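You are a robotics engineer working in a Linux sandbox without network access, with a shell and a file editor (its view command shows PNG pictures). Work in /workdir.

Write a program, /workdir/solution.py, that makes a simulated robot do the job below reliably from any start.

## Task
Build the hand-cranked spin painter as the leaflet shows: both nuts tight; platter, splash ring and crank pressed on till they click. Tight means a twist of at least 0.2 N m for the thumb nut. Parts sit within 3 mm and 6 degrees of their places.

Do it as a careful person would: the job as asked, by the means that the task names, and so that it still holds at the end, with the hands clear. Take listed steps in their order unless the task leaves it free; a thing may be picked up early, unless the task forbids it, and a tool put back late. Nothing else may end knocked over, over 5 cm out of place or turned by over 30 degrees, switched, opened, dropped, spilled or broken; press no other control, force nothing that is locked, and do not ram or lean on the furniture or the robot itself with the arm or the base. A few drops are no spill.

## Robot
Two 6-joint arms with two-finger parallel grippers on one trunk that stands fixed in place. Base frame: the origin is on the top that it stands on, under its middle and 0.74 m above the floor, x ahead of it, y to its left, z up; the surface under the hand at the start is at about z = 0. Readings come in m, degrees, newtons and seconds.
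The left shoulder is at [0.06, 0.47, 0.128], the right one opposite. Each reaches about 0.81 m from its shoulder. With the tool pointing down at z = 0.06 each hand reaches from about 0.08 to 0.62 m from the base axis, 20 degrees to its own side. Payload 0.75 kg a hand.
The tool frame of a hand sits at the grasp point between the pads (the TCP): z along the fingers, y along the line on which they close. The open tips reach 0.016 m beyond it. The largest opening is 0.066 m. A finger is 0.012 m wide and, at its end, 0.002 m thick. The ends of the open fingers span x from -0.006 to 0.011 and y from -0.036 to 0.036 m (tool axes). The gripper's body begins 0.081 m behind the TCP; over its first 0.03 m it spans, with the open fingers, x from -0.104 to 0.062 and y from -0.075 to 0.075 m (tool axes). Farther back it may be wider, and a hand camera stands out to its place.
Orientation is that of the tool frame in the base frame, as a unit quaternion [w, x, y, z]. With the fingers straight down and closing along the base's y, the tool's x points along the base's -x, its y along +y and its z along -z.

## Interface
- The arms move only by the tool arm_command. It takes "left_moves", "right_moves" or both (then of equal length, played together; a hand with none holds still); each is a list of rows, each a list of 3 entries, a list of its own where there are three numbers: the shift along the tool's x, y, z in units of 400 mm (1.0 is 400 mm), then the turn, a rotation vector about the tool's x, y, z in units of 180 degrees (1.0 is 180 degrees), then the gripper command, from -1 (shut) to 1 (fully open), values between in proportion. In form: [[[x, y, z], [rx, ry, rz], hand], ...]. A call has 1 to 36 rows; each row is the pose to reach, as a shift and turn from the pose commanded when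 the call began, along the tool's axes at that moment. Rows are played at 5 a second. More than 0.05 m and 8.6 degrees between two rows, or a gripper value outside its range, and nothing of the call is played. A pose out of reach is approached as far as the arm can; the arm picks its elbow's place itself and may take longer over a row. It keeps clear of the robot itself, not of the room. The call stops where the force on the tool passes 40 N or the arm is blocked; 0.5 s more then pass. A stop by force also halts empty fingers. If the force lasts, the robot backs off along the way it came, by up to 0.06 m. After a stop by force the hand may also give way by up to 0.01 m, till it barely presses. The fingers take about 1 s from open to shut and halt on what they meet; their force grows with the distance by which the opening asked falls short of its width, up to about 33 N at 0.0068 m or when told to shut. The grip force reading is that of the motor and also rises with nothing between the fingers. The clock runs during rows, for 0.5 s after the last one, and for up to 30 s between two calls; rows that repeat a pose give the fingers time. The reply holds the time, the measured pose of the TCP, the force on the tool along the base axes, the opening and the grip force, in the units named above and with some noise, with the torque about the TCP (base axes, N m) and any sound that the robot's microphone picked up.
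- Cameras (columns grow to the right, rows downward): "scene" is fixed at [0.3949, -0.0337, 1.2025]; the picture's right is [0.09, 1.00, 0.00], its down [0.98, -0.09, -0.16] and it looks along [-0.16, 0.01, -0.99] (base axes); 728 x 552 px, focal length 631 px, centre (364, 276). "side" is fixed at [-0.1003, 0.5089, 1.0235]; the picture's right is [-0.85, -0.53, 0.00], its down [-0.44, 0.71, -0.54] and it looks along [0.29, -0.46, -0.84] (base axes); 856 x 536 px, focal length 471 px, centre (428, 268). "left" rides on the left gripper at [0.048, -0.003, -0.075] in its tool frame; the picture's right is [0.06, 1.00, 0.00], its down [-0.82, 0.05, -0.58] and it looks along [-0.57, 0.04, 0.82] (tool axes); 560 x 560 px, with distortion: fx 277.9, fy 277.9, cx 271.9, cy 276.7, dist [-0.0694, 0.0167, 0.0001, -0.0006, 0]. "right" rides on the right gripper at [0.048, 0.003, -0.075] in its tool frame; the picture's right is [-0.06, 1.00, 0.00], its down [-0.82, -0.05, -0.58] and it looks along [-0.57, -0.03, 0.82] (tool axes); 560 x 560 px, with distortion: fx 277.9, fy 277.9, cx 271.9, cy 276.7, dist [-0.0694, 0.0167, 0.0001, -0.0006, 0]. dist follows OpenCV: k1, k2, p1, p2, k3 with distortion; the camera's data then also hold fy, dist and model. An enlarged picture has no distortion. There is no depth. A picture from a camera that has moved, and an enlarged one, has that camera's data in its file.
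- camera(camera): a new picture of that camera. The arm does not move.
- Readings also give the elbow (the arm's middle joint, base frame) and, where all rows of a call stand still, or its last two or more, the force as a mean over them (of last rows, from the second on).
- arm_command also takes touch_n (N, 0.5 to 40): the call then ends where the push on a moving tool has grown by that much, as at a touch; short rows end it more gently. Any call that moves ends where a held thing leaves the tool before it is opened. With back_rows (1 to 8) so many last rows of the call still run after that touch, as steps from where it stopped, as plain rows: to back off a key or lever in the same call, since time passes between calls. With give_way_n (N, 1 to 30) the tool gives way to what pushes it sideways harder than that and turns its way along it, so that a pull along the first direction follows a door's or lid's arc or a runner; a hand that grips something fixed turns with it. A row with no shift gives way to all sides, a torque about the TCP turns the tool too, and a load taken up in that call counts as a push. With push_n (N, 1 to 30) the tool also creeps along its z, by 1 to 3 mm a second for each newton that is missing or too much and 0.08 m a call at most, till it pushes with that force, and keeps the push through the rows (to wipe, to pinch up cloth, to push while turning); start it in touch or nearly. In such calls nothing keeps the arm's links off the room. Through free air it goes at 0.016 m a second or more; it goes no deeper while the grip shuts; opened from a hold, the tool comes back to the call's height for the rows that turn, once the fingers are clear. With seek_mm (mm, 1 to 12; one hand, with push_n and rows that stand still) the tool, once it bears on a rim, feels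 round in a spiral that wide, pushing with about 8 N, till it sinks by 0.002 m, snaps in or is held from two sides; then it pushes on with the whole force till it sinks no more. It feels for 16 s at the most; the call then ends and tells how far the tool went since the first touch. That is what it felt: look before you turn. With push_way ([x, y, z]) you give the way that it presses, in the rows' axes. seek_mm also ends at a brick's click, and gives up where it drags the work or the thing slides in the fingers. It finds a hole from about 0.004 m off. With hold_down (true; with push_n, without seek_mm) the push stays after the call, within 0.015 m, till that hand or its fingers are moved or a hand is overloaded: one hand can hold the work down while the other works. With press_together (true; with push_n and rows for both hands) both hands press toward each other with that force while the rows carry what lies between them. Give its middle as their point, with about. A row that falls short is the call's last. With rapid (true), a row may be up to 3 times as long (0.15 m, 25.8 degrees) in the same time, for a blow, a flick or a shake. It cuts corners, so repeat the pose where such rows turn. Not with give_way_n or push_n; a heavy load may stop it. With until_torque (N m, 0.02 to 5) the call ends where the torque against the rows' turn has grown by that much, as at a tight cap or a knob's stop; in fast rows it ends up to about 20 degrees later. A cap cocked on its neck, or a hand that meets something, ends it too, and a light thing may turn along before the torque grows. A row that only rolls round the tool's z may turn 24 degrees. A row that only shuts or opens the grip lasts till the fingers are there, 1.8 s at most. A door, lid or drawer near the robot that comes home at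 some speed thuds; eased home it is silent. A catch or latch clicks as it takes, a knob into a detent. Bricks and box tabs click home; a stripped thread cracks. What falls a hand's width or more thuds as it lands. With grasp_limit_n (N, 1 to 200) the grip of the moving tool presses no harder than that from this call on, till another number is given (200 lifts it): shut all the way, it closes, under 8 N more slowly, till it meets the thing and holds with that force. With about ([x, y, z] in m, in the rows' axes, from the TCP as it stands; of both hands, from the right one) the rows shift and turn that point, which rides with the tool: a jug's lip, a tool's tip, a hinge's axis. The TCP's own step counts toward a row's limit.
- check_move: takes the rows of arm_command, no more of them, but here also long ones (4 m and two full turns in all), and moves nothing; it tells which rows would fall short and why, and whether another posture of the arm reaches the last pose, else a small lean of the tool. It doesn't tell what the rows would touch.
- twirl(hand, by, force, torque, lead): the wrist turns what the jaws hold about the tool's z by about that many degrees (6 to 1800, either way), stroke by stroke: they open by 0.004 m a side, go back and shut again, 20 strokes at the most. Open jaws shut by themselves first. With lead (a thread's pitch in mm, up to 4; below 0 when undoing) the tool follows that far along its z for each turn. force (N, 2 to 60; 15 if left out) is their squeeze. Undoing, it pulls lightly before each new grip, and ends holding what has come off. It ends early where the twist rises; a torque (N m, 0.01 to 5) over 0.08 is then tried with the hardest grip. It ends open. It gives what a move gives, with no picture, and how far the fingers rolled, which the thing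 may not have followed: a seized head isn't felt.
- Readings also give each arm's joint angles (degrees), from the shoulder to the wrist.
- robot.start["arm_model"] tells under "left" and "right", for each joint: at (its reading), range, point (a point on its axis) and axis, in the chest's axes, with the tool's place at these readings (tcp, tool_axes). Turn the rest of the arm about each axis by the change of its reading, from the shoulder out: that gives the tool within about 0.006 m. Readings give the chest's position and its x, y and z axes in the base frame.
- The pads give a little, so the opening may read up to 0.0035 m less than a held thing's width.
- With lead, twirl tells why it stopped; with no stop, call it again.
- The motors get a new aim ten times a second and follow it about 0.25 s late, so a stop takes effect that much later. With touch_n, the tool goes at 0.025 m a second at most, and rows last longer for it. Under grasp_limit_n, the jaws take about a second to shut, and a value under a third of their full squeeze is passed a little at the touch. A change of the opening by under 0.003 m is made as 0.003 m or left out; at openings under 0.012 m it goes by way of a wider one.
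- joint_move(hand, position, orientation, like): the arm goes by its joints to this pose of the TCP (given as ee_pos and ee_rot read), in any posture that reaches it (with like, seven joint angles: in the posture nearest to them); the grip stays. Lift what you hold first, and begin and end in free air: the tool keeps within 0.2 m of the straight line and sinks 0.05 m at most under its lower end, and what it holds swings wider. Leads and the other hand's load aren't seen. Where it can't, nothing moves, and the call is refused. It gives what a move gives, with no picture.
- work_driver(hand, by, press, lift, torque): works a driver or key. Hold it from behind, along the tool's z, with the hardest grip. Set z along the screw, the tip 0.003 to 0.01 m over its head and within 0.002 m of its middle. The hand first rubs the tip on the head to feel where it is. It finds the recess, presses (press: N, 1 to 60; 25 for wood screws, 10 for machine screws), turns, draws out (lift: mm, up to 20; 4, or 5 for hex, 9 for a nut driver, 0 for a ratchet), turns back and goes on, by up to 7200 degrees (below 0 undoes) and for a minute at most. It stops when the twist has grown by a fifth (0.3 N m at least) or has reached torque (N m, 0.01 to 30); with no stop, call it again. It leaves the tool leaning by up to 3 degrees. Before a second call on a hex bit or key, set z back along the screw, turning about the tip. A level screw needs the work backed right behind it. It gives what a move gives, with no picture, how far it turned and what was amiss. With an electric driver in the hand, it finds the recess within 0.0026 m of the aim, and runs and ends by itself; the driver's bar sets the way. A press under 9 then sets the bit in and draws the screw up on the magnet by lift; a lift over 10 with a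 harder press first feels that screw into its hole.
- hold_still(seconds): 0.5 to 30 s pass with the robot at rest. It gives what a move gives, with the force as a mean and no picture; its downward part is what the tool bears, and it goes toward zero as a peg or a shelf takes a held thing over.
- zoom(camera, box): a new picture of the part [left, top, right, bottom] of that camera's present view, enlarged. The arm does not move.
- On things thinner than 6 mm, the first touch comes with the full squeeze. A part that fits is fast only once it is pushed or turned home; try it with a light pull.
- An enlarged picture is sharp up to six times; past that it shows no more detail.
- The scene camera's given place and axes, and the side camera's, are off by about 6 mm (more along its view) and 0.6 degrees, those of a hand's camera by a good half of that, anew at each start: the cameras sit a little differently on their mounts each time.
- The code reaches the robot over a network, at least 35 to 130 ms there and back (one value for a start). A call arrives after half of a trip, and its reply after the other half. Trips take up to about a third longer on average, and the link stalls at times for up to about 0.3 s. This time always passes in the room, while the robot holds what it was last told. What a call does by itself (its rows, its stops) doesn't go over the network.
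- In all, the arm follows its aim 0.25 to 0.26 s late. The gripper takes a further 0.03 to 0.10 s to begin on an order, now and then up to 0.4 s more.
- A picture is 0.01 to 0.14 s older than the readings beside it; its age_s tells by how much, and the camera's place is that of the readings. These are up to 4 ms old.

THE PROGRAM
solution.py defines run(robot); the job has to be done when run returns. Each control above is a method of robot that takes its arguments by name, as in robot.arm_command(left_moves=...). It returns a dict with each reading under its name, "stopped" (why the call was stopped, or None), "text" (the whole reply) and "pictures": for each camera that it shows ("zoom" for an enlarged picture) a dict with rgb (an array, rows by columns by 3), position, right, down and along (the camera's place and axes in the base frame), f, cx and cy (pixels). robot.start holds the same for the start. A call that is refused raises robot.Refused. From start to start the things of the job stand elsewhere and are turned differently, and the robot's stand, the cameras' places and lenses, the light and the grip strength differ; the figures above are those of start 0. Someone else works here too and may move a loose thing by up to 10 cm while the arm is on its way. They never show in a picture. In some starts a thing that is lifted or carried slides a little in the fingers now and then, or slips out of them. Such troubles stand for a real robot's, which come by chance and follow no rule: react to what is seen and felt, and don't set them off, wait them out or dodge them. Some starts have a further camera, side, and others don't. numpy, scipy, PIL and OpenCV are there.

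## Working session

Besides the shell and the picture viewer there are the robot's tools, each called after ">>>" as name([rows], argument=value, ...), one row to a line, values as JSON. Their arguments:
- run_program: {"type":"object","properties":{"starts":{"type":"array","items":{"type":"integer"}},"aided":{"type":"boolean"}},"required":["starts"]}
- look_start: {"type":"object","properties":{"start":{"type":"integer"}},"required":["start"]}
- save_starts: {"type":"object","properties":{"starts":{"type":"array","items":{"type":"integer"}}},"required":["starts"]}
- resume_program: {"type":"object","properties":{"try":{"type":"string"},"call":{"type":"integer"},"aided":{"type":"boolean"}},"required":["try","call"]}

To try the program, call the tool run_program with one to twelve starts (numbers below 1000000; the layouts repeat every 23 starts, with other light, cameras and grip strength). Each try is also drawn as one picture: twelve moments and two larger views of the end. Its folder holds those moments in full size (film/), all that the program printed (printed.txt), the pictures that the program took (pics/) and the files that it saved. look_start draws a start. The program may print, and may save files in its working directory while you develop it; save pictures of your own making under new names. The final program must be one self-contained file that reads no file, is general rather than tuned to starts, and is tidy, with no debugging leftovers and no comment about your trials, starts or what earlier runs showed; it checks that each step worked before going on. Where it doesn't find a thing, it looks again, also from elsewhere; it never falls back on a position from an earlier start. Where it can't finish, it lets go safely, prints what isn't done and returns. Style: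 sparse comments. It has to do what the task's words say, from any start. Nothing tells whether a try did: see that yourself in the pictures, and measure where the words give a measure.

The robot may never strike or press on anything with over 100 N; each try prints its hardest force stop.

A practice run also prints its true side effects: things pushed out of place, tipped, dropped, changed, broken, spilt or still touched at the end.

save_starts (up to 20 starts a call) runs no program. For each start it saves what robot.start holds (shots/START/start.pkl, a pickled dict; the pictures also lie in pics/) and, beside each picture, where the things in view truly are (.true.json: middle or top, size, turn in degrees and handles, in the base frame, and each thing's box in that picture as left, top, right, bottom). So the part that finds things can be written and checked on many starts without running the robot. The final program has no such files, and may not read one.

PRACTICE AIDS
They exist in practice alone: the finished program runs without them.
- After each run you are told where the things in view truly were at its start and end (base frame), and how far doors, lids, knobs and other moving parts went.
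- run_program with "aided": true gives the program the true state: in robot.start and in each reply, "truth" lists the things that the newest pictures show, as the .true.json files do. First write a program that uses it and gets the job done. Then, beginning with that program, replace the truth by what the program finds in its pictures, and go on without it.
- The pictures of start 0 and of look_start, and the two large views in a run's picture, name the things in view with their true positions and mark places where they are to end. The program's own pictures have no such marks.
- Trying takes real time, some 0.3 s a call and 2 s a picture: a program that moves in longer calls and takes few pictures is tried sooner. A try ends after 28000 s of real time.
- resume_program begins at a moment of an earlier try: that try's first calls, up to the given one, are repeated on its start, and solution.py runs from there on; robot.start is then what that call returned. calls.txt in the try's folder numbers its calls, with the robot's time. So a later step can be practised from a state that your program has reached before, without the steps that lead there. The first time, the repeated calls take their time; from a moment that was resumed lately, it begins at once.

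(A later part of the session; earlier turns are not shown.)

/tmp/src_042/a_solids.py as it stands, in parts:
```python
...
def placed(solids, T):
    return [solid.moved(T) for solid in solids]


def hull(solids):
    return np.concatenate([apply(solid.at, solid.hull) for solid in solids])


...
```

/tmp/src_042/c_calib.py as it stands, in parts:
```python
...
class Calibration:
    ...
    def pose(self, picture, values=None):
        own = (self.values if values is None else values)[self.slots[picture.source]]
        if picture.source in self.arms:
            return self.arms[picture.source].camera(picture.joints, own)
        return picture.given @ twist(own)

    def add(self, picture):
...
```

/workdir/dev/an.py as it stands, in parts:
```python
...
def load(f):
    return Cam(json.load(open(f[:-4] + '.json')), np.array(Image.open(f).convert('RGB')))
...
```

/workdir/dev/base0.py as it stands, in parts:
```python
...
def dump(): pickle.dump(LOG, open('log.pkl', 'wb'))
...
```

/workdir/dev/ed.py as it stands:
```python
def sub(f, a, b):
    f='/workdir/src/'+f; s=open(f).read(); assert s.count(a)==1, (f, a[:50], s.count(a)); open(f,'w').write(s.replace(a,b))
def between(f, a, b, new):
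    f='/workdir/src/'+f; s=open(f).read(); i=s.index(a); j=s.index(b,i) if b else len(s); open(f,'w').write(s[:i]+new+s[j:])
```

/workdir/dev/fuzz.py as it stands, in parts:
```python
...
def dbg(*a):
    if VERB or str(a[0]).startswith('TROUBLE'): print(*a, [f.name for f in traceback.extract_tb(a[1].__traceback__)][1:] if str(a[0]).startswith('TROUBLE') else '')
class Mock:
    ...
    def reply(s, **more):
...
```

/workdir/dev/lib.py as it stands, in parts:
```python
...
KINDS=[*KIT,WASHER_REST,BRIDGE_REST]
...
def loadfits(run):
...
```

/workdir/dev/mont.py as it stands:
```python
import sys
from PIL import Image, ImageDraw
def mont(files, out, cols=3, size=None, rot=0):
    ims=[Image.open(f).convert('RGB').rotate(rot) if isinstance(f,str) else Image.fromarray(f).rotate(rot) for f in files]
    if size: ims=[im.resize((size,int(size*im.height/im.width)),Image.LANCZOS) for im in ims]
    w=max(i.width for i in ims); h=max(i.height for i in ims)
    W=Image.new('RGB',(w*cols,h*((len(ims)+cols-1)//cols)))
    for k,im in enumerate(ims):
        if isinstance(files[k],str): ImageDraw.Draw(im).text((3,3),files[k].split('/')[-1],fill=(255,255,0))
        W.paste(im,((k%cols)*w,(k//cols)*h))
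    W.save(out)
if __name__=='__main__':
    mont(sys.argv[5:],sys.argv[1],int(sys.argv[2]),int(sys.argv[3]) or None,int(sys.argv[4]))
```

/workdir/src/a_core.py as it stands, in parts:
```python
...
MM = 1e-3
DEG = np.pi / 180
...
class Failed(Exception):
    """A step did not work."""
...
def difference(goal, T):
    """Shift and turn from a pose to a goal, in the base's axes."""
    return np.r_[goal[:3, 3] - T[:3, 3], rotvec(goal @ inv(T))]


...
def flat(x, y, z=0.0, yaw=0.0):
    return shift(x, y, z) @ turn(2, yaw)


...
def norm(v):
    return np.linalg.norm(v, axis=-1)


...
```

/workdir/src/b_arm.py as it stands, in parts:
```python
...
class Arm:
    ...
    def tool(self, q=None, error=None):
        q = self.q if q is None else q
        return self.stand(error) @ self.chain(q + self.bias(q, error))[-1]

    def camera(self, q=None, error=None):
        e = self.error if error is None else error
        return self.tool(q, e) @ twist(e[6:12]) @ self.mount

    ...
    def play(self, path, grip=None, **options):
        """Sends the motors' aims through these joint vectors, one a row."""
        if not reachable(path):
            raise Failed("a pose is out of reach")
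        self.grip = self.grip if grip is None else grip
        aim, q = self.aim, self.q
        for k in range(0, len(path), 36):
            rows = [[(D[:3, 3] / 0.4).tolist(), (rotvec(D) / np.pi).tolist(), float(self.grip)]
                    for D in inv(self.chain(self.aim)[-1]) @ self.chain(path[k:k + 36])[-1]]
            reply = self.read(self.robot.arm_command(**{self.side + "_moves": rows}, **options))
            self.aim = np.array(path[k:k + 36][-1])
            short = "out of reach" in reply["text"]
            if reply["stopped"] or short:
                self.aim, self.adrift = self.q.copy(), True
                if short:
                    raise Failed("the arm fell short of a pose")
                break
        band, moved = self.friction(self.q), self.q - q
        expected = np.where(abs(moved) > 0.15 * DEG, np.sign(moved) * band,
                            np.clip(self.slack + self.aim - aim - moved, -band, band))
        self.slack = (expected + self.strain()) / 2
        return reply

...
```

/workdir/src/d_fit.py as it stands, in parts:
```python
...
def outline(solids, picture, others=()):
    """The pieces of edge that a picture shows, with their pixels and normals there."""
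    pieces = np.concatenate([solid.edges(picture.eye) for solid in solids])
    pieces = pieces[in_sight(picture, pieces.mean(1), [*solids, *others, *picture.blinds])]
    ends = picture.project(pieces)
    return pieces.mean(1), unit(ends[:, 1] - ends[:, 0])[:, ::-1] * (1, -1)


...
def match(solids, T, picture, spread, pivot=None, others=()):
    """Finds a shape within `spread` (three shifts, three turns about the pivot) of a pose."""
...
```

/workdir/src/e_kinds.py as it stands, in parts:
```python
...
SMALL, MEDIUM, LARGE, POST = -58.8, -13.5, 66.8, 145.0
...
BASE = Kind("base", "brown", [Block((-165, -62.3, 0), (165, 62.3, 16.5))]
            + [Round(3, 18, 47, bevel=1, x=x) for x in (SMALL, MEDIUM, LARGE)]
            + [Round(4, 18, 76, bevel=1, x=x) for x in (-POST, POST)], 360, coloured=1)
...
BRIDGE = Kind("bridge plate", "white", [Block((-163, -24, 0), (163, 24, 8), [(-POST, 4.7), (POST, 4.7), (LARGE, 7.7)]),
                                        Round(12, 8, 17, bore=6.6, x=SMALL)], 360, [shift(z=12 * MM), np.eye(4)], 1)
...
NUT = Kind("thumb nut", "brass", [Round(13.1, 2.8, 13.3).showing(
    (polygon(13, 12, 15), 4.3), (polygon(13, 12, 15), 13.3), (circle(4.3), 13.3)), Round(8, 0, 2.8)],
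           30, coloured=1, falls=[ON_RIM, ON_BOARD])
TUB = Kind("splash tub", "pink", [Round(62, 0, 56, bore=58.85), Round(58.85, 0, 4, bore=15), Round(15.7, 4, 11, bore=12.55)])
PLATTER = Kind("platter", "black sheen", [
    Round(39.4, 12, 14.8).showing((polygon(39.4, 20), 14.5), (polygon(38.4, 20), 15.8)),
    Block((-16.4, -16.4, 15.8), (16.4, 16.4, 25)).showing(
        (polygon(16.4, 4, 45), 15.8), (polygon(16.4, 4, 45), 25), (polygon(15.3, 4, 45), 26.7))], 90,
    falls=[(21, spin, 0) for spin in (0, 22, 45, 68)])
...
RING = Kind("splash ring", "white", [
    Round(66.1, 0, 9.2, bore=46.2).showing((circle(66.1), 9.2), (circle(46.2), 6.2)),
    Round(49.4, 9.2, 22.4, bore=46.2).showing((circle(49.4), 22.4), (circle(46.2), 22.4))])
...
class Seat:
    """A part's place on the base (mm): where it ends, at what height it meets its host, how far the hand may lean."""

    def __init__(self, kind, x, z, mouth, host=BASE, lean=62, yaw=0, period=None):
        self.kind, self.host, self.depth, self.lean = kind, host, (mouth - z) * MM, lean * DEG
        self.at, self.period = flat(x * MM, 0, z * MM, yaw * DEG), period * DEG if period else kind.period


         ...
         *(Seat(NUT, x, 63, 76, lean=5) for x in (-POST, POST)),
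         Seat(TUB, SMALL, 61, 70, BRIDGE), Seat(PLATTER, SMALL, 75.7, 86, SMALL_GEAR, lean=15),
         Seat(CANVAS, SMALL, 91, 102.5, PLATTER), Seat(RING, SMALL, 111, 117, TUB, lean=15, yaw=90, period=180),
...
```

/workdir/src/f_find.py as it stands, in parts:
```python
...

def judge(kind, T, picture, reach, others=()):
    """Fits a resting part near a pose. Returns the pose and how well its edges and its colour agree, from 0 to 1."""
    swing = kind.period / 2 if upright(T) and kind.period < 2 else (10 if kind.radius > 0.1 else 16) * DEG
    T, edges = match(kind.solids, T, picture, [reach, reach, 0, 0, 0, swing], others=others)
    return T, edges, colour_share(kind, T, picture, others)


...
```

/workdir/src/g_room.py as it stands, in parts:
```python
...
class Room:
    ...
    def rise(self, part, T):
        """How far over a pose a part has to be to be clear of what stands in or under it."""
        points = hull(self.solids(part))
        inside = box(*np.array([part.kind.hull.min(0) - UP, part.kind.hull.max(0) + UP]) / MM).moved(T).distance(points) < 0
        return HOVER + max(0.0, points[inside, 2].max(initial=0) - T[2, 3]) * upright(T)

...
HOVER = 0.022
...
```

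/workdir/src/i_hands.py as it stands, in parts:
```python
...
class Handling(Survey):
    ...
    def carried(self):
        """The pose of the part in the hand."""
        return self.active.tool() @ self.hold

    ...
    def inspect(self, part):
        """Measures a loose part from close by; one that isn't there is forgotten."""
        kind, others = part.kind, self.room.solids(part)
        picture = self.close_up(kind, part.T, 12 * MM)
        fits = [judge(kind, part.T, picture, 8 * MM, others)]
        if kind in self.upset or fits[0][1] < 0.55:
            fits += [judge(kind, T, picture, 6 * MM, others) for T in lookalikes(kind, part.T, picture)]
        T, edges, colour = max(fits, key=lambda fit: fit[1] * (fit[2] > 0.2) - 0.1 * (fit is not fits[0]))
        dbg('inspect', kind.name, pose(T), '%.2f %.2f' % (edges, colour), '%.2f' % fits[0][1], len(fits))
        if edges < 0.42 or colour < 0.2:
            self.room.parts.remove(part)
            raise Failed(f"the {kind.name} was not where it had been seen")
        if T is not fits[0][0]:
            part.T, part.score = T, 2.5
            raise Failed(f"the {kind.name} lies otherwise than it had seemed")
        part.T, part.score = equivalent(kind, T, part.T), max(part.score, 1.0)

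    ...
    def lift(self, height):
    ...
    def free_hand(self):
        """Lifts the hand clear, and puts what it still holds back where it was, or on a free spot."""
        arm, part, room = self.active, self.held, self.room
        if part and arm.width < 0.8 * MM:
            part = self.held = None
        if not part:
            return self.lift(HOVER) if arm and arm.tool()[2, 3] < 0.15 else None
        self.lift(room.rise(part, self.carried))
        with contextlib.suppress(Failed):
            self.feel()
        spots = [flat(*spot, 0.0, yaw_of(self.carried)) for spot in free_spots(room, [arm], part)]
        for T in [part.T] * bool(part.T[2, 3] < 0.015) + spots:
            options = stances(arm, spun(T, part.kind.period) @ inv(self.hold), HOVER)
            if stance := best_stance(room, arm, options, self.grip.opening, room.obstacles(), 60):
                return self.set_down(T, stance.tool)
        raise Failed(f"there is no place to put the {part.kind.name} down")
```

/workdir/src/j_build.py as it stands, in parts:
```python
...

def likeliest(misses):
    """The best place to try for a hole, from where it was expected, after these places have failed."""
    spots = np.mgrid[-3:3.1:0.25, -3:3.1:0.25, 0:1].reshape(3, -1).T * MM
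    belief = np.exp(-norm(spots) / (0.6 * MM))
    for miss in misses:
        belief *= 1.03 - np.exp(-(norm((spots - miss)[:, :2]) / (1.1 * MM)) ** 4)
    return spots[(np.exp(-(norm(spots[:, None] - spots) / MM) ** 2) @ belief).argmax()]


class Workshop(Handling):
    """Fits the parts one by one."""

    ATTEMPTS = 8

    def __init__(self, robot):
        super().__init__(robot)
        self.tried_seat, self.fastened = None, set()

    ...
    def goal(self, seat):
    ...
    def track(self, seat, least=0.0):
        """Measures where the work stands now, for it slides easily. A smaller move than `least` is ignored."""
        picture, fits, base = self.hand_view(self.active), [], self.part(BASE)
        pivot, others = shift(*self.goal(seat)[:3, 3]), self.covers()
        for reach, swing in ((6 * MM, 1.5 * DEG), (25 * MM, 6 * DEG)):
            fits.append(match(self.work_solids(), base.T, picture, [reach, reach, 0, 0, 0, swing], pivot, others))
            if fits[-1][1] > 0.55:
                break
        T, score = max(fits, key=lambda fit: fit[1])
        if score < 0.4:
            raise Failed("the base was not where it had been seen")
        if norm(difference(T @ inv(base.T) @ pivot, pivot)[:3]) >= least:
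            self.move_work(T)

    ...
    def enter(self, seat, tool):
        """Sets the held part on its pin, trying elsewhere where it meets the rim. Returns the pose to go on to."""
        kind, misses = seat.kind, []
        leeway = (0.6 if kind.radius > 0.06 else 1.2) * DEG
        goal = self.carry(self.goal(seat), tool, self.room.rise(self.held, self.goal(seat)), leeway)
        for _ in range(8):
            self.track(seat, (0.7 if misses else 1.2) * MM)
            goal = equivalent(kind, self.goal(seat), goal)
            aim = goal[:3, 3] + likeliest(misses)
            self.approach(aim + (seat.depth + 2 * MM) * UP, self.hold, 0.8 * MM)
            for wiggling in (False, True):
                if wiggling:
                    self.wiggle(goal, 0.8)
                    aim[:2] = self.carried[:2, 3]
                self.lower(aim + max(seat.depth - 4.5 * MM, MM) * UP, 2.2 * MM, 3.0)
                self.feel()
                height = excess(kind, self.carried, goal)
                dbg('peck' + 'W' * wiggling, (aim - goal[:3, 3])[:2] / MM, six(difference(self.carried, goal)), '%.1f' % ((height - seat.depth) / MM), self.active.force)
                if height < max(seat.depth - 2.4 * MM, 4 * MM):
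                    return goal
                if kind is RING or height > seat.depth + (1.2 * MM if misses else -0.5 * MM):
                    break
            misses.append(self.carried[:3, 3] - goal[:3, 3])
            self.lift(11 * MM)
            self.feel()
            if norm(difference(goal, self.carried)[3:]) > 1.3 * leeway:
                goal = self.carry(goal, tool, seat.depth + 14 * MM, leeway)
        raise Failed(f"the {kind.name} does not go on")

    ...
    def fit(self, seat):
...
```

View /workdir/v/f.png

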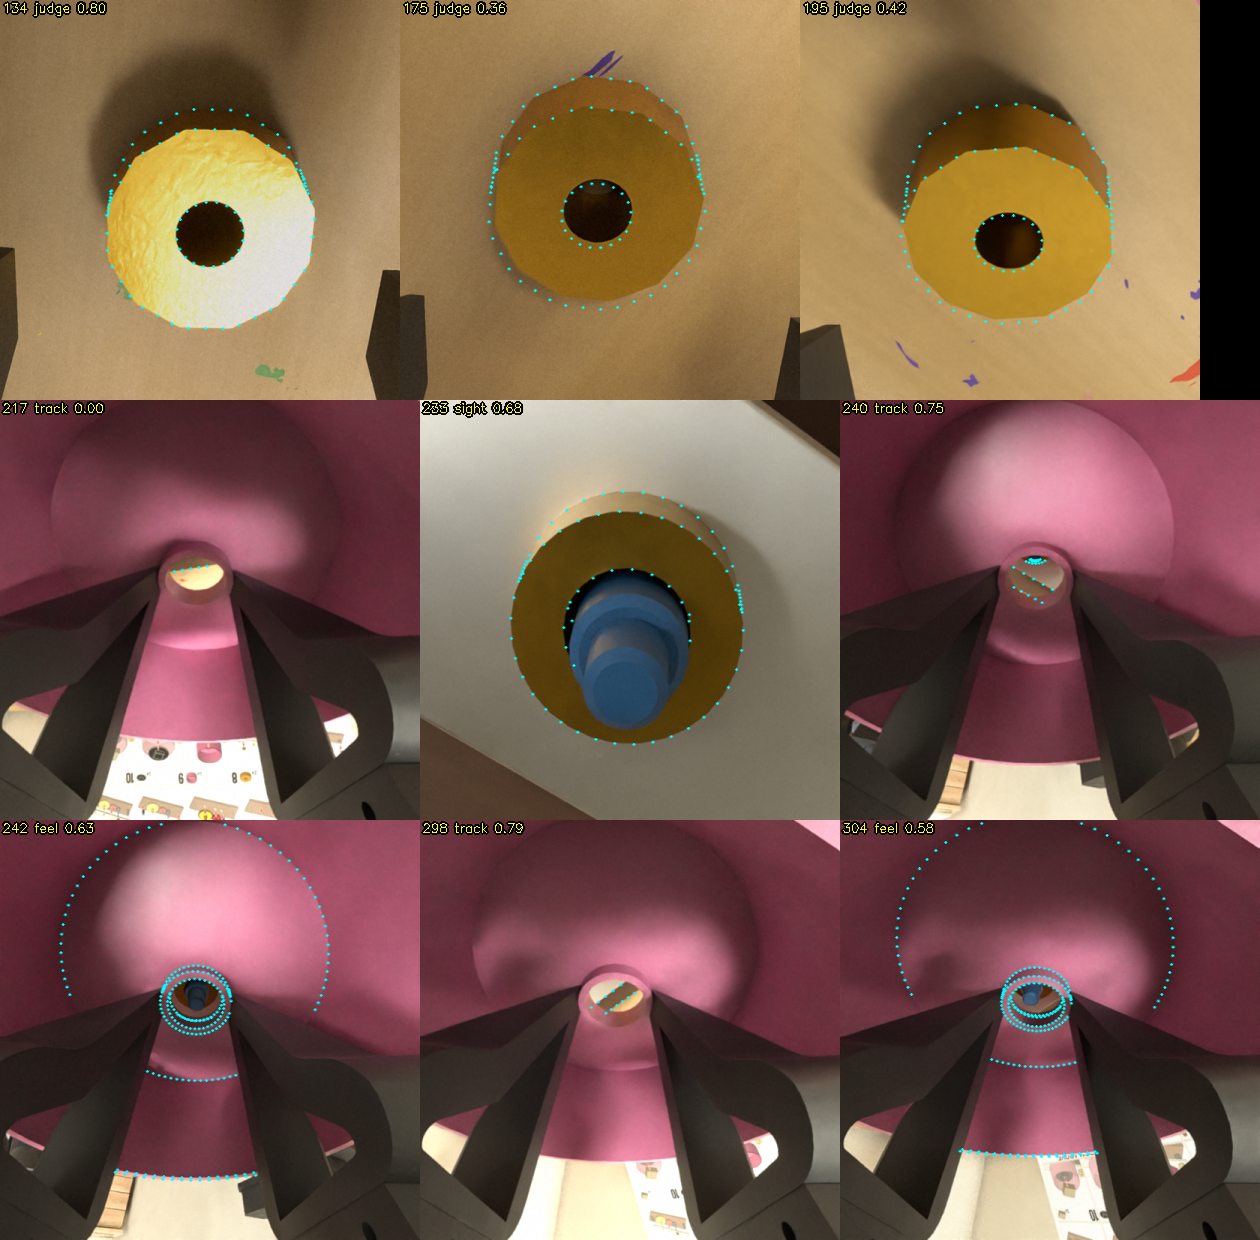

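```bash
cd /workdir/dev; cat > p3.py <<'EOF'
import sys; sys.path.insert(0,'/workdir/dev')
from lib import *
out=[]
for run in sys.argv[2:]:
    fits=loadfits(run); seen=set(); lastfeel=None
    for i,f in enumerate(fits):
        by=f['by'][0] if f['by'][0]!='judge' else f['by'][1]; p=f['picture']
        kind=next((k for k in KINDS if len(k.solids)==len(f['solids']) and np.allclose(hull(k.solids).sum(0),hull(f['solids']).sum(0))),None) if by in('inspect','feel') else None
        if by=='feel': lastfeel=kind
        if by=='inspect' and p.no not in seen and f['out'][1]>0.3:
            seen.add(p.no); T0=f['out'][0]
            T,s=match(f['solids'],T0,p,[3*MM,3*MM,6*MM,0,0,4*DEG*(kind.period>0)],None,f['others'])
            sh=np.array([0.06,0.47*(1 if p.source=='left' else -1)])
            out.append(('I',run,kind.name,p.source,norm(T0[:2,3]-sh),(T-T0)[2,3]/MM,f['out'][1],s,*T0[:2,3]))
        if by=='track':
            n=len(outline(placed(f['solids'],f['T']),p,f['others'])[0])
            out.append(('T',run,lastfeel.name if f['by'][1]=='enter' else '-',n,f['out'][1],norm(difference(f['out'][0]@inv(f['T'])@f['pivot'],f['pivot'])[:3])/MM))
        p.__dict__.pop('tones',None)
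pickle.dump(out,open(sys.argv[1],'wb'))
EOF
(python p3.py /tmp/o1.pkl 045_start9 045_start10 046_start11 &) ; python p3.py /tmp/o2.pkl 046_start31 046_start30 046_start28; sleep 10; python - <<'EOF'
import pickle,numpy as np,collections
np.set_printoptions(precision=1,suppress=True,linewidth=200)
o=pickle.load(open('/tmp/o1.pkl','rb'))+pickle.load(open('/tmp/o2.pkl','rb'))
I=[x for x in o if x[0]=='I']
for k in sorted({x[2] for x in I}):
    v=sorted((x for x in I if x[2]==k),key=lambda x:x[4]); print(k,'old %.2f new %.2f'%(np.mean([x[6] for x in v]),np.mean([x[7] for x in v])),' '.join('%.2f:%.1f'%(x[4],x[5]) for x in v))
T=[x for x in o if x[0]=='T']
for k in sorted({x[2] for x in T}):
    v=np.array([x[3:] for x in T if x[2]==k]); print(k,len(v),'n',np.percentile(v[:,0],[0,10,50]),'move',np.percentile(v[:,2],[50,90,100]))
EOF
grep -h -A60 "==== seat 13" ../runs/04[2-6]*/dbg.txt | grep -E "peck|seat 13" | cut -c1-100
```

```text
axle collar old 0.83 new 0.85 0.18:0.8 0.19:0.5 0.20:0.6 0.21:0.4 0.22:-0.7 0.23:0.4 0.24:-0.1 0.25:0.4 0.25:-0.2 0.28:0.4 0.32:-0.1 0.37:-0.0 0.37:-0.2 0.42:-0.1 0.48:-0.2 0.50:0.5 0.52:-0.4 0.55:-0.9
bridge plate old 0.82 new 0.84 0.46:-0.0 0.53:-0.4 0.54:-0.6 0.54:-0.2 0.57:-1.3 0.58:-0.4
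crank old 0.55 new 0.58 0.19:2.0 0.20:-0.3 0.32:0.3 0.34:0.6 0.38:-0.2 0.38:0.3 0.38:-0.6 0.38:0.2 0.38:-0.6 0.38:-0.5 0.38:-0.8 0.41:0.1 0.45:0.9 0.48:-0.1 0.54:0.4
large gear old 0.75 new 0.76 0.20:0.1 0.37:-0.1 0.41:-0.4 0.42:-0.6 0.43:-0.8 0.52:-0.6
long spacer old 0.85 new 0.89 0.14:-0.8 0.16:-0.3 0.22:-0.1 0.26:0.5 0.27:-0.0 0.27:-0.1 0.31:-0.6 0.34:-0.4 0.38:-1.1 0.38:-0.2 0.42:-0.5 0.44:0.3 0.48:-1.2 0.49:-0.1
medium gear old 0.77 new 0.80 0.25:0.3 0.31:-0.9 0.35:0.1 0.39:-0.8 0.40:-0.6 0.51:-0.3
platter old 0.65 new 0.68 0.16:0.4 0.20:-1.2 0.21:-0.2 0.27:-0.2 0.28:0.0 0.31:-0.1 0.32:0.1 0.50:-0.2
small blank canvas old 0.64 new 0.75 0.16:0.4 0.19:0.4 0.22:-0.3 0.29:-0.7 0.33:-1.3 0.57:-1.5
small gear old 0.65 new 0.65 0.19:-0.1 0.30:-0.6 0.32:0.4 0.39:-0.4 0.45:-0.1 0.64:0.1
splash ring old 0.72 new 0.80 0.34:-0.6 0.42:-1.0 0.44:-0.1 0.45:-0.1 0.49:-0.1 0.52:-0.9 0.58:-0.1
splash tub old 0.69 new 0.72 0.24:0.3 0.24:0.0 0.30:-0.4 0.34:0.2 0.34:0.1 0.34:0.3 0.40:-0.4 0.58:0.3 0.58:0.0
thumb nut old 0.71 new 0.79 0.38:0.4 0.40:0.5 0.40:0.3 0.45:-0.8 0.46:0.2 0.46:-0.3 0.47:0.2 0.50:-0.1 0.53:-0.5 0.54:-0.3 0.54:-0.4 0.54:0.0 0.55:-0.2 0.56:0.4 0.57:-0.3 0.59:-0.4 0.61:-5.2 0.62:-0.4 0.63:-0.9 0.64:-2.5
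washer old 0.78 new 0.84 0.45:-0.0 0.47:0.0 0.49:-0.4 0.50:-0.1 0.51:-0.4 0.52:-0.3 0.53:-0.5 0.54:-0.4 0.56:-0.0 0.58:-0.6 0.59:-0.2 0.61:0.1
- 259 n [ 81. 224. 468.] move [0.4 1.1 6.9]
axle collar 27 n [119.  158.6 207. ] move [0.4 0.7 1. ]
bridge plate 8 n [ 57.   61.9 102.5] move [0.3 1.8 3.8]
crank 10 n [437.  438.8 470. ] move [0.3 0.4 0.5]
large gear 9 n [108.  162.4 207. ] move [0.4 0.7 0.7]
long spacer 14 n [152.  170.5 311. ] move [0.5 0.9 1. ]
medium gear 7 n [161.  162.2 230. ] move [0.3 0.4 0.4]
platter 11 n [204. 208. 514.] move [0.2 0.4 0.4]
small blank canvas 6 n [334.  347.5 707.5] move [0.2 0.3 0.3]
small gear 8 n [265.  288.1 342. ] move [0.4 0.5 0.5]
splash ring 6 n [347.  348.5 404. ] move [0.2 0.3 0.3]
splash tub 19 n [ 5.  9. 84.] move [ 0.3  1.4 18.3]
thumb nut 16 n [268. 274. 376.] move [0.4 0.7 1.5]
washer 20 n [151.  160.2 489.5] move [0.3 0.7 1.1]
1072 ==== seat 13 splash tub real 2112 clock 1181.5
1103 peck [0. 0.] (-0.46 0.25 4.19 | 0.51 0.11 0.64) -4.2 [ 1.8 -2.6  0.3]
1443 ==== seat 13 splash tub real 2643 clock 1638.9
1029 ==== seat 13 splash tub real 2219 clock 1192.0
1062 peck [0. 0.] (0.09 -0.02 4.47 | -0.07 -0.18 -0.29) -4.3 [ 0.5 -1.   0.6]
 905 ==== seat 13 splash tub real 1882 clock 1018.8
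 953 peck [0. 0.] (0.39 0.41 3.80 | -1.09 -0.42 -0.04) -3.9 [-0.2 -2.   0.9]
 962 ==== seat 13 splash tub real 1905 clock 1126.9
 990 peck [0. 0.] (0.06 -0.02 4.31 | 0.23 -0.10 0.28) -4.4 [-0.7  1.9  0.7]
 891 ==== seat 13 splash tub real 1983 clock 1043.3
 919 ==== seat 13 splash tub real 1994 clock 1071.0
 829 ==== seat 13 splash tub real 1818 clock 1029.4
 857 peck [0. 0.] (-0.07 0.05 4.84 | -0.02 -0.18 -0.13) -4.0 [-0.2 -1.4  0.7]
```

```bash
cd /workdir/dev; cat > /tmp/p.py <<'EOF'
from ed import *
between('j_build.py','def likeliest','class Workshop','''def likeliest(misses, play):
    """The best place to try for a hole, from where it was expected, after these places have failed."""
    spots = np.mgrid[-3:3.1:0.25, -3:3.1:0.25, 0:1].reshape(3, -1).T * MM
    belief = np.exp(-norm(spots) / (0.6 * MM))
    for miss in misses:
        belief *= 1.03 - np.exp(-(norm((spots - miss)[:, :2]) / play) ** 4)
    return spots[(np.exp(-(norm(spots[:, None] - spots) / (0.9 * play)) ** 2) @ belief).argmax()]


''')
sub('j_build.py','''        for _ in range(8):
            self.track(seat, (0.7 if misses else 1.2) * MM)
''','''        for attempt in range(8):
            if kind is not TUB:  # The tub hides the work from the camera.
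                self.track(seat, (0.7 if attempt else 1.2) * MM)
''')
sub('j_build.py','likeliest(misses)\n','likeliest(misses, seat.play)\n')
sub('j_build.py','''                if kind is RING or height > seat.depth + (1.2 * MM if misses else -0.5 * MM):
                    break
            misses.append(self.carried[:3, 3] - goal[:3, 3])
''','''                if not wiggling:
                    misses.append(self.carried[:3, 3] - goal[:3, 3])
                if kind is RING or height > seat.depth + (1.2 if attempt else -0.5) * MM:
                    break
''')
between('e_kinds.py','''    """A part's place on the base (mm)''','SEATS = ','''    """A part's place on the base (mm): where it ends, at what height it meets its host, and how far off it may be then.

    `lean` is how far the hand may lean there, in degrees.
    """

    def __init__(self, kind, x, z, mouth, host=BASE, play=1.1, lean=62, yaw=0, period=None):
        self.kind, self.host, self.depth, self.play, self.lean = kind, host, (mouth - z) * MM, play * MM, lean * DEG
        self.at, self.period = flat(x * MM, 0, z * MM, yaw * DEG), period * DEG if period else kind.period


''')
sub('e_kinds.py','Seat(TUB, SMALL, 61, 70, BRIDGE), Seat(PLATTER','Seat(TUB, SMALL, 61, 70, BRIDGE, play=0.65), Seat(PLATTER')
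sub('b_arm.py','''                if short:
                    raise Failed("the arm fell short of a pose")
''','''                if short:
                    raise Failed("the arm fell short of a pose")
                if "left the tool" in reply["text"]:
                    raise Failed("the part slipped out of the fingers")
''')
sub('i_hands.py','''        if part and arm.width < 0.8 * MM:
            part = self.held = None
        if not part:
            return self.lift(HOVER) if arm and arm.tool()[2, 3] < 0.15 else None
        self.lift(room.rise(part, self.carried))
''','''        if part or arm and arm.tool()[2, 3] < 0.15:
            self.lift(room.rise(part, self.carried) if part else HOVER)
        if not part or arm.width < 0.8 * MM:
            self.held = None
            return None
''')
sub('i_hands.py','''        T, edges, colour = max(fits, key=lambda fit: fit[1] * (fit[2] > 0.2) - 0.1 * (fit is not fits[0]))
        dbg('inspect', kind.name, pose(T), '%.2f %.2f' % (edges, colour), '%.2f' % fits[0][1], len(fits))
        if edges < 0.42 or colour < 0.2:
            self.room.parts.remove(part)
            raise Failed(f"the {kind.name} was not where it had been seen")
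        if T is not fits[0][0]:
''','''        best = max(fits, key=lambda fit: fit[1] * convincing(*fit[1:]) - 0.1 * (fit is not fits[0]))
        deeper = judge(kind, best[0], picture, 3 * MM, others, 6 * MM)
        T, edges, colour = deeper if deeper[1] > best[1] + 0.12 else best
        dbg('inspect', kind.name, pose(T), '%.2f %.2f' % (edges, colour), '%.2f' % fits[0][1], len(fits))
        if not convincing(edges, colour):
            self.room.parts.remove(part)
            raise Failed(f"the {kind.name} was not where it had been seen")
        if best is not fits[0]:
''')
sub('i_hands.py','''key=lambda fit: fit[1] * convincing(*fit[1:]) - 0.1''','''key=lambda fit: fit[1] * (fit[2] > 0.2 or fit[1] > 0.7) - 0.1''')
sub('i_hands.py','''        if not convincing(edges, colour):
''','''        if edges < (0.42 if colour > 0.2 else 0.7):
''')
sub('f_find.py','def judge(kind, T, picture, reach, others=()):','def judge(kind, T, picture, reach, others=(), depth=0.0):')
sub('f_find.py','[reach, reach, 0, 0, 0, swing]','[reach, reach, depth, 0, 0, swing]')
EOF
PYTHONPATH=. python /tmp/p.py; python mk.py; python names.py; cat > p4.py <<'EOF'
import sys; sys.path.insert(0,'/workdir/dev')
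from lib import *
fits=loadfits('046_start31')
for i in (175,195):
    f=fits[i]; r=judge(NUT,f['out'][0],f['picture'],3*MM,f['others'],6*MM); print(pose(r[0]),r[1:])
m=[]
for k in range(8):
    m.append(likeliest(m,0.65*MM)); print(m[-1][:2]/MM,end=' ')
EOF
python p4.py; timeout 500 python fuzz.py 046_start31 0 2 0.02 2>&1 | grep -v "^seat\|TROUBLE" | tail
```

```text
undefined set()
attrs set()
unused {'persistent_id', 'persistent_load', 'run'}
[477.7 18.8 -5.2 | -5.0 tilt 0.0] (np.float64(0.7708267201798156), np.float64(1.0))
[478.9 17.5 -2.5 | -5.4 tilt 0.0] (np.float64(0.8336699436990291), np.float64(0.9583333333333334))
[0. 0.] [-0.5 -0.5] [0.5 0.5] [-0.75  0.5 ] [ 0.75 -0.5 ] [ 0.   -1.25] [0.   1.25] [1.5  0.25] washer: the hand met something on its way down
thumb nut: the hand met something on its way down
thumb nut: the thumb nut has left the fingers
thumb nut: the hand met something on its way down
thumb nut: the hand met something on its way down
crank: the crank lies otherwise than it had seemed
crank: the hand met something on its way down
crank: the hand met something on its way down
crank: the hand met something on its way down
crank: the hand met something on its way down
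```

>>> run_program(starts=[23,24,25,26,27,29])

```text
start 23: the program ran to its end; ended at 1346 s after 1211 calls; force stops 0; side effects: none; picture: runs/047_start23/film.png
truly, at the start (base frame, m): spinner base middle [0.251, 0.03, 0.038], turned -91.0 degrees; axle collar middle [0.311, -0.302, 0.004], turned -151.0 degrees; axle collar middle [0.07, -0.038, 0.004], turned 64.0 degrees; axle collar middle [0.166, -0.306, 0.004], turned 166.0 degrees; large gear middle [0.402, -0.424, 0.026], turned -46.0 degrees; medium gear middle [0.0, -0.155, 0.013], turned 2.0 degrees; small gear middle [0.18, -0.247, 0.03], turned 178.0 degrees; bridge plate middle [0.36, 0.02, 0.02], turned -90.0 degrees; long spacer middle [0.109, -0.153, 0.018], turned 59.0 degrees; washer middle [0.425, -0.066, 0.014], turned -85.0 degrees; long spacer middle [0.285, -0.439, 0.018], turned 59.0 degrees; washer middle [0.43, -0.118, 0.014], turned -85.0 degrees; splash tub middle [0.283, 0.274, 0.028], turned -90.0 degrees; small blank canvas middle [0.057, 0.279, 0.009], turned -160.0 degrees; thumb nut middle [0.426, -0.181, 0.007], turned 162.0 degrees; thumb nut middle [0.438, 0.118, 0.007], turned 62.0 degrees
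truly, at the end (base frame, m): spinner base middle [0.246, 0.032, 0.038], turned -89.0 degrees; large gear middle [0.247, -0.035, 0.052], turned 12.0 degrees; medium gear middle [0.246, 0.046, 0.039], turned -70.0 degrees; bridge plate middle [0.246, 0.033, 0.061], turned -90.0 degrees; long spacer middle [0.245, 0.177, 0.035], turned 64.0 degrees; washer middle [0.245, 0.177, 0.062], turned -131.0 degrees; washer middle [0.248, -0.113, 0.062], turned -158.0 degrees; splash tub middle [0.246, 0.091, 0.089], turned -60.0 degrees; small blank canvas middle [0.246, 0.092, 0.1], turned -179.0 degrees; thumb nut middle [0.248, -0.113, 0.069], turned 32.0 degrees; thumb nut middle [0.245, 0.177, 0.069], turned -50.0 degrees; platter middle [0.246, 0.091, 0.089], turned -89.0 degrees; splash ring middle [0.246, 0.091, 0.122], turned 177.0 degrees; crank middle [0.247, -0.052, 0.083], turned -90.0 degrees; measuring cup middle [0.305, 0.608, 0.024], turned -90.0 degrees; flower strainer middle [0.39, 0.64, 0.027], turned -90.0 degrees
medium gear: the medium gear was not where it had been seen
done 1345.2 2540

start 24: the program ran to its end; ended at 1559 s after 1339 calls; force stops 0; side effects: none; picture: runs/047_start24/film.png
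truly, at the start (base frame, m): spinner base middle [0.304, 0.041, 0.038], turned -91.0 degrees; axle collar middle [0.163, -0.239, 0.004], turned 23.0 degrees; axle collar middle [0.256, -0.245, 0.004], turned -104.0 degrees; axle collar middle [0.105, -0.321, 0.004], turned 96.0 degrees; large gear middle [0.373, -0.226, 0.026], turned -90.0 degrees; medium gear middle [0.446, -0.415, 0.013], turned 97.0 degrees; small gear middle [0.221, -0.163, 0.03], turned 21.0 degrees; bridge plate middle [0.411, 0.012, 0.02], turned -89.0 degrees; long spacer middle [0.126, -0.062, 0.018], turned 134.0 degrees; washer middle [0.492, 0.01, 0.014], turned -86.0 degrees; long spacer middle [0.279, -0.475, 0.018], turned 134.0 degrees; washer middle [0.496, -0.042, 0.014], turned -86.0 degrees; splash tub middle [0.272, 0.311, 0.028], turned -90.0 degrees; small blank canvas middle [0.142, 0.104, 0.009], turned 60.0 degrees; thumb nut middle [0.48, 0.084, 0.007], turned -100.0 degrees; thumb nut middle [0.162, 0.036, 0.007], turned -52.0 degrees
truly, at the end (base frame, m): spinner base middle [0.293, 0.039, 0.038], turned -89.0 degrees; large gear middle [0.294, -0.028, 0.052], turned -71.0 degrees; medium gear middle [0.293, 0.053, 0.039], turned 143.0 degrees; bridge plate middle [0.293, 0.039, 0.061], turned -89.0 degrees; long spacer middle [0.292, 0.184, 0.035], turned 179.0 degrees; washer middle [0.291, 0.184, 0.062], turned -143.0 degrees; long spacer middle [0.295, -0.106, 0.036], turned -165.0 degrees; washer middle [0.295, -0.105, 0.062], turned -177.0 degrees; splash tub middle [0.292, 0.098, 0.089], turned -58.0 degrees; small blank canvas middle [0.293, 0.098, 0.1], turned -179.0 degrees; thumb nut middle [0.295, -0.106, 0.07], turned -139.0 degrees; thumb nut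 middle [0.291, 0.184, 0.069], turned 99.0 degrees; platter middle [0.292, 0.098, 0.089], turned 1.0 degrees; splash ring middle [0.292, 0.098, 0.122], turned -171.0 degrees; crank middle [0.294, -0.045, 0.083], turned -89.0 degrees; measuring cup middle [0.355, 0.608, 0.024], turned -90.0 degrees
thumb nut: the fingers missed the thumb nut
done 1556.8 2933

start 25: the program ran to its end; ended at 1724 s after 1568 calls; force stops 0; side effects: none; picture: runs/047_start25/film.png
truly, at the start (base frame, m): spinner base middle [0.297, 0.025, 0.038], turned -89.0 degrees; axle collar middle [0.209, -0.299, 0.004], turned 65.0 degrees; axle collar middle [0.235, -0.372, 0.004], turned -33.0 degrees; axle collar middle [0.51, -0.325, 0.004], turned -143.0 degrees; large gear middle [0.393, -0.219, 0.026], turned -90.0 degrees; medium gear middle [0.341, -0.34, 0.013], turned -40.0 degrees; small gear middle [0.412, -0.427, 0.03], turned -13.0 degrees; bridge plate middle [0.143, -0.071, 0.009], turned 87.0 degrees; long spacer middle [0.52, -0.241, 0.018], turned 147.0 degrees; washer middle [0.479, -0.052, 0.014], turned -103.0 degrees; long spacer middle [0.307, -0.221, 0.018], turned 155.0 degrees; washer middle [0.467, -0.102, 0.014], turned -103.0 degrees; splash tub middle [0.077, 0.198, 0.028], turned 11.0 degrees; small blank canvas middle [0.533, 0.377, 0.009], turned 131.0 degrees; thumb nut middle [0.215, 0.276, 0.007], turned -123.0 degrees; thumb nut middle [0.477, 0.051, 0.007], turned 28.0 degrees
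truly, at the end (base frame, m): spinner base middle [0.295, 0.028, 0.038], turned -90.0 degrees; large gear middle [0.296, -0.039, 0.052], turned -80.0 degrees; medium gear middle [0.295, 0.041, 0.039], turned 53.0 degrees; bridge plate middle [0.295, 0.028, 0.061], turned -90.0 degrees; long spacer middle [0.294, 0.173, 0.035], turned -151.0 degrees; washer middle [0.294, 0.173, 0.062], turned -144.0 degrees; washer middle [0.296, -0.117, 0.062], turned -172.0 degrees; splash tub middle [0.295, 0.086, 0.089], turned 86.0 degrees; small blank canvas middle [0.295, 0.086, 0.1], turned 1.0 degrees; thumb nut middle [0.215, 0.276, 0.007], turned -123.0 degrees; thumb nut middle [0.294, 0.173, 0.069], turned -160.0 degrees; platter middle [0.295, 0.087, 0.089], turned -179.0 degrees; splash ring middle [0.295, 0.086, 0.122], turned 13.0 degrees; crank middle [0.296, -0.056, 0.083], turned -89.0 degrees; measuring cup middle [0.355, 0.608, 0.024], turned -90.0 degrees; flower strainer middle [0.44, 0.64, 0.027], turned -90.0 degrees
axle collar: the axle collar was not where it had been seen
axle collar: the axle collar does not go on
axle collar: the arm fell short of a pose
thumb nut: the part slipped out of the fingers
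thumb nut: the thumb nut was not where it had been seen
thumb nut: the thumb nut was not where it had been seen
thumb nut: the thumb nut was not where it had been seen
thumb nut: the thumb nut was not where it had been seen
thumb nut: the thumb nut was not where it had been seen
thumb nut: the thumb nut was not where it had been seen
thumb nut: the thumb nut was not where it had been seen
thumb nut: the thumb nut was not where it had been seen
GAVE UP 12
done 1722.0 3097

start 26: the program ran to its end; ended at 1365 s after 1171 calls; force stops 0; side effects: none; picture: runs/047_start26/film.png
truly, at the start (base frame, m): spinner base middle [0.286, -0.021, 0.038], turned -86.0 degrees; axle collar middle [0.095, -0.028, 0.004], turned -151.0 degrees; axle collar middle [0.048, -0.274, 0.004], turned 37.0 degrees; axle collar middle [0.424, -0.422, 0.004], turned 44.0 degrees; large gear middle [0.464, -0.244, 0.026], turned 6.0 degrees; medium gear middle [0.203, -0.428, 0.013], turned -153.0 degrees; small gear middle [0.316, -0.323, 0.03], turned -19.0 degrees; bridge plate middle [0.414, 0.018, 0.02], turned -95.0 degrees; long spacer middle [0.252, -0.271, 0.018], turned 84.0 degrees; washer middle [0.503, -0.095, 0.014], turned -101.0 degrees; long spacer middle [0.345, -0.252, 0.018], turned 56.0 degrees; washer middle [0.493, -0.146, 0.014], turned -101.0 degrees; splash tub middle [0.25, 0.232, 0.028], turned -90.0 degrees; small blank canvas middle [0.398, 0.429, 0.009], turned 12.0 degrees; thumb nut middle [0.573, 0.355, 0.007], turned 76.0 degrees; thumb nut middle [0.155, 0.103, 0.007], turned -72.0 degrees
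truly, at the end (base frame, m): spinner base middle [0.282, -0.027, 0.038], turned -89.0 degrees; axle collar middle [0.281, 0.032, 0.022], turned 132.0 degrees; large gear middle [0.284, -0.094, 0.052], turned -7.0 degrees; bridge plate middle [0.282, -0.026, 0.061], turned -89.0 degrees; long spacer middle [0.279, 0.118, 0.035], turned -156.0 degrees; washer middle [0.279, 0.118, 0.062], turned -51.0 degrees; long spacer middle [0.286, -0.172, 0.035], turned 75.0 degrees; washer middle [0.285, -0.172, 0.062], turned -157.0 degrees; splash tub middle [0.281, 0.033, 0.089], turned -44.0 degrees; small blank canvas middle [0.281, 0.032, 0.1], turned -88.0 degrees; thumb nut middle [0.286, -0.172, 0.069], turned -152.0 degrees; thumb nut middle [0.279, 0.118, 0.069], turned -97.0 degrees; platter middle [0.281, 0.032, 0.089], turned -88.0 degrees; splash ring middle [0.281, 0.033, 0.122], turned 25.0 degrees; crank middle [0.284, -0.111, 0.083], turned -89.0 degrees; measuring cup middle [0.355, 0.608, 0.024], turned -90.0 degrees
done 1363.0 2548

start 27: the program ran to its end; ended at 1585 s after 1319 calls; force stops 0; side effects: none; picture: runs/047_start27/film.png
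truly, at the start (base frame, m): spinner base middle [0.274, 0.018, 0.038], turned -88.0 degrees; axle collar middle [0.198, -0.331, 0.004], turned -39.0 degrees; axle collar middle [0.176, -0.178, 0.004], turned -29.0 degrees; axle collar middle [0.133, -0.172, 0.004], turned 82.0 degrees; large gear middle [0.305, -0.239, 0.026], turned -79.0 degrees; medium gear middle [0.35, -0.476, 0.013], turned -99.0 degrees; small gear middle [0.103, -0.002, 0.03], turned -9.0 degrees; bridge plate middle [0.418, 0.014, 0.02], turned -89.0 degrees; long spacer middle [0.66, -0.281, 0.018], turned 45.0 degrees; washer middle [0.489, -0.027, 0.014], turned -97.0 degrees; long spacer middle [0.093, -0.119, 0.018], turned -71.0 degrees; washer middle [0.483, -0.079, 0.014], turned -97.0 degrees; splash tub middle [0.289, 0.306, 0.028], turned -83.0 degrees; small blank canvas middle [0.459, 0.42, 0.009], turned -21.0 degrees; thumb nut middle [0.549, 0.271, 0.007], turned 31.0 degrees; thumb nut middle [0.128, 0.058, 0.007], turned -80.0 degrees
truly, at the end (base frame, m): spinner base middle [0.264, 0.019, 0.038], turned -90.0 degrees; large gear middle [0.265, -0.048, 0.052], turned -72.0 degrees; bridge plate middle [0.264, 0.019, 0.061], turned -89.0 degrees; washer middle [0.263, 0.164, 0.062], turned -53.0 degrees; splash tub middle [0.263, 0.078, 0.089], turned -67.0 degrees; small blank canvas middle [0.264, 0.078, 0.1], turned -89.0 degrees; thumb nut middle [0.265, -0.126, 0.069], turned 131.0 degrees; thumb nut middle [0.263, 0.164, 0.069], turned 65.0 degrees; platter middle [0.264, 0.079, 0.089], turned 0.0 degrees; splash ring middle [0.263, 0.078, 0.122], turned 61.0 degrees; crank middle [0.265, -0.065, 0.083], turned -89.0 degrees; measuring cup middle [0.355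, 0.608, 0.024], turned -90.0 degrees; flower strainer middle [0.44, 0.64, 0.027], turned -90.0 degrees; blue spout cap middle [0.287, 0.69, 0.012], turned 90.0 degrees; split cup middle [0.36, 0.72, 0.025], turned -84.0 degrees; green spout cap middle [0.235, 0.69, 0.012], turned 90.0 degrees
splash ring: the splash ring was not where it had been seen
done 1582.6 2830

start 29: the program ran to its end; ended at 996 s after 1205 calls; force stops 0; side effects: none; picture: runs/047_start29/film.png
truly, at the start (base frame, m): spinner base middle [0.282, 0.01, 0.038], turned -92.0 degrees; axle collar middle [0.039, -0.33, 0.004], turned 96.0 degrees; axle collar middle [0.273, -0.247, 0.004], turned 27.0 degrees; axle collar middle [0.521, -0.466, 0.004], turned -157.0 degrees; large gear middle [0.588, -0.304, 0.026], turned 134.0 degrees; medium gear middle [0.404, -0.393, 0.013], turned 0.0 degrees; small gear middle [0.178, -0.202, 0.03], turned -93.0 degrees; bridge plate middle [0.418, 0.033, 0.02], turned -90.0 degrees; long spacer middle [0.318, -0.224, 0.018], turned -164.0 degrees; washer middle [0.488, -0.113, 0.014], turned -79.0 degrees; long spacer middle [0.309, -0.298, 0.018], turned -129.0 degrees; washer middle [0.498, -0.164, 0.014], turned -79.0 degrees; splash tub middle [0.212, 0.284, 0.028], turned -106.0 degrees; small blank canvas middle [0.343, 0.493, 0.009], turned -29.0 degrees; thumb nut middle [0.106, 0.05, 0.007], turned -9.0 degrees; thumb nut middle [0.5, 0.121, 0.007], turned 31.0 degrees
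truly, at the end (base frame, m): spinner base middle [0.281, 0.008, 0.038], turned -91.0 degrees; axle collar middle [0.279, -0.059, 0.022], turned 47.0 degrees; axle collar middle [0.283, 0.067, 0.022], turned -84.0 degrees; large gear middle [0.588, -0.304, 0.026], turned 134.0 degrees; medium gear middle [0.281, 0.022, 0.039], turned 51.0 degrees; small gear middle [0.282, 0.067, 0.056], turned -62.0 degrees; bridge plate middle [0.418, 0.033, 0.02], turned -90.0 degrees; long spacer middle [0.318, -0.224, 0.018], turned -164.0 degrees; washer middle [0.488, -0.113, 0.014], turned -79.0 degrees; long spacer middle [0.309, -0.298, 0.018], turned -129.0 degrees; washer middle [0.498, -0.164, 0.014], turned -79.0 degrees; splash tub middle [0.212, 0.284, 0.028], turned -106.0 degrees; small blank canvas middle [0.343, 0.493, 0.009], turned -29.0 degrees; thumb nut middle [0.106, 0.05, 0.007], turned -9.0 degrees; thumb nut middle [0.5, 0.121, 0.007], turned 31.0 degrees; platter middle [0.206, 0.472, 0.013], turned -106.0 degrees
large gear: the large gear is not found
large gear: the large gear is not found
large gear: the large gear is not found
large gear: the large gear is not found
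large gear: the large gear is not found
large gear: the large gear is not found
large gear: the large gear is not found
large gear: the large gear is not found
GAVE UP 5
5 me} could not be fitted")
<run_path>.Failed: the large gear could not be fitted
```

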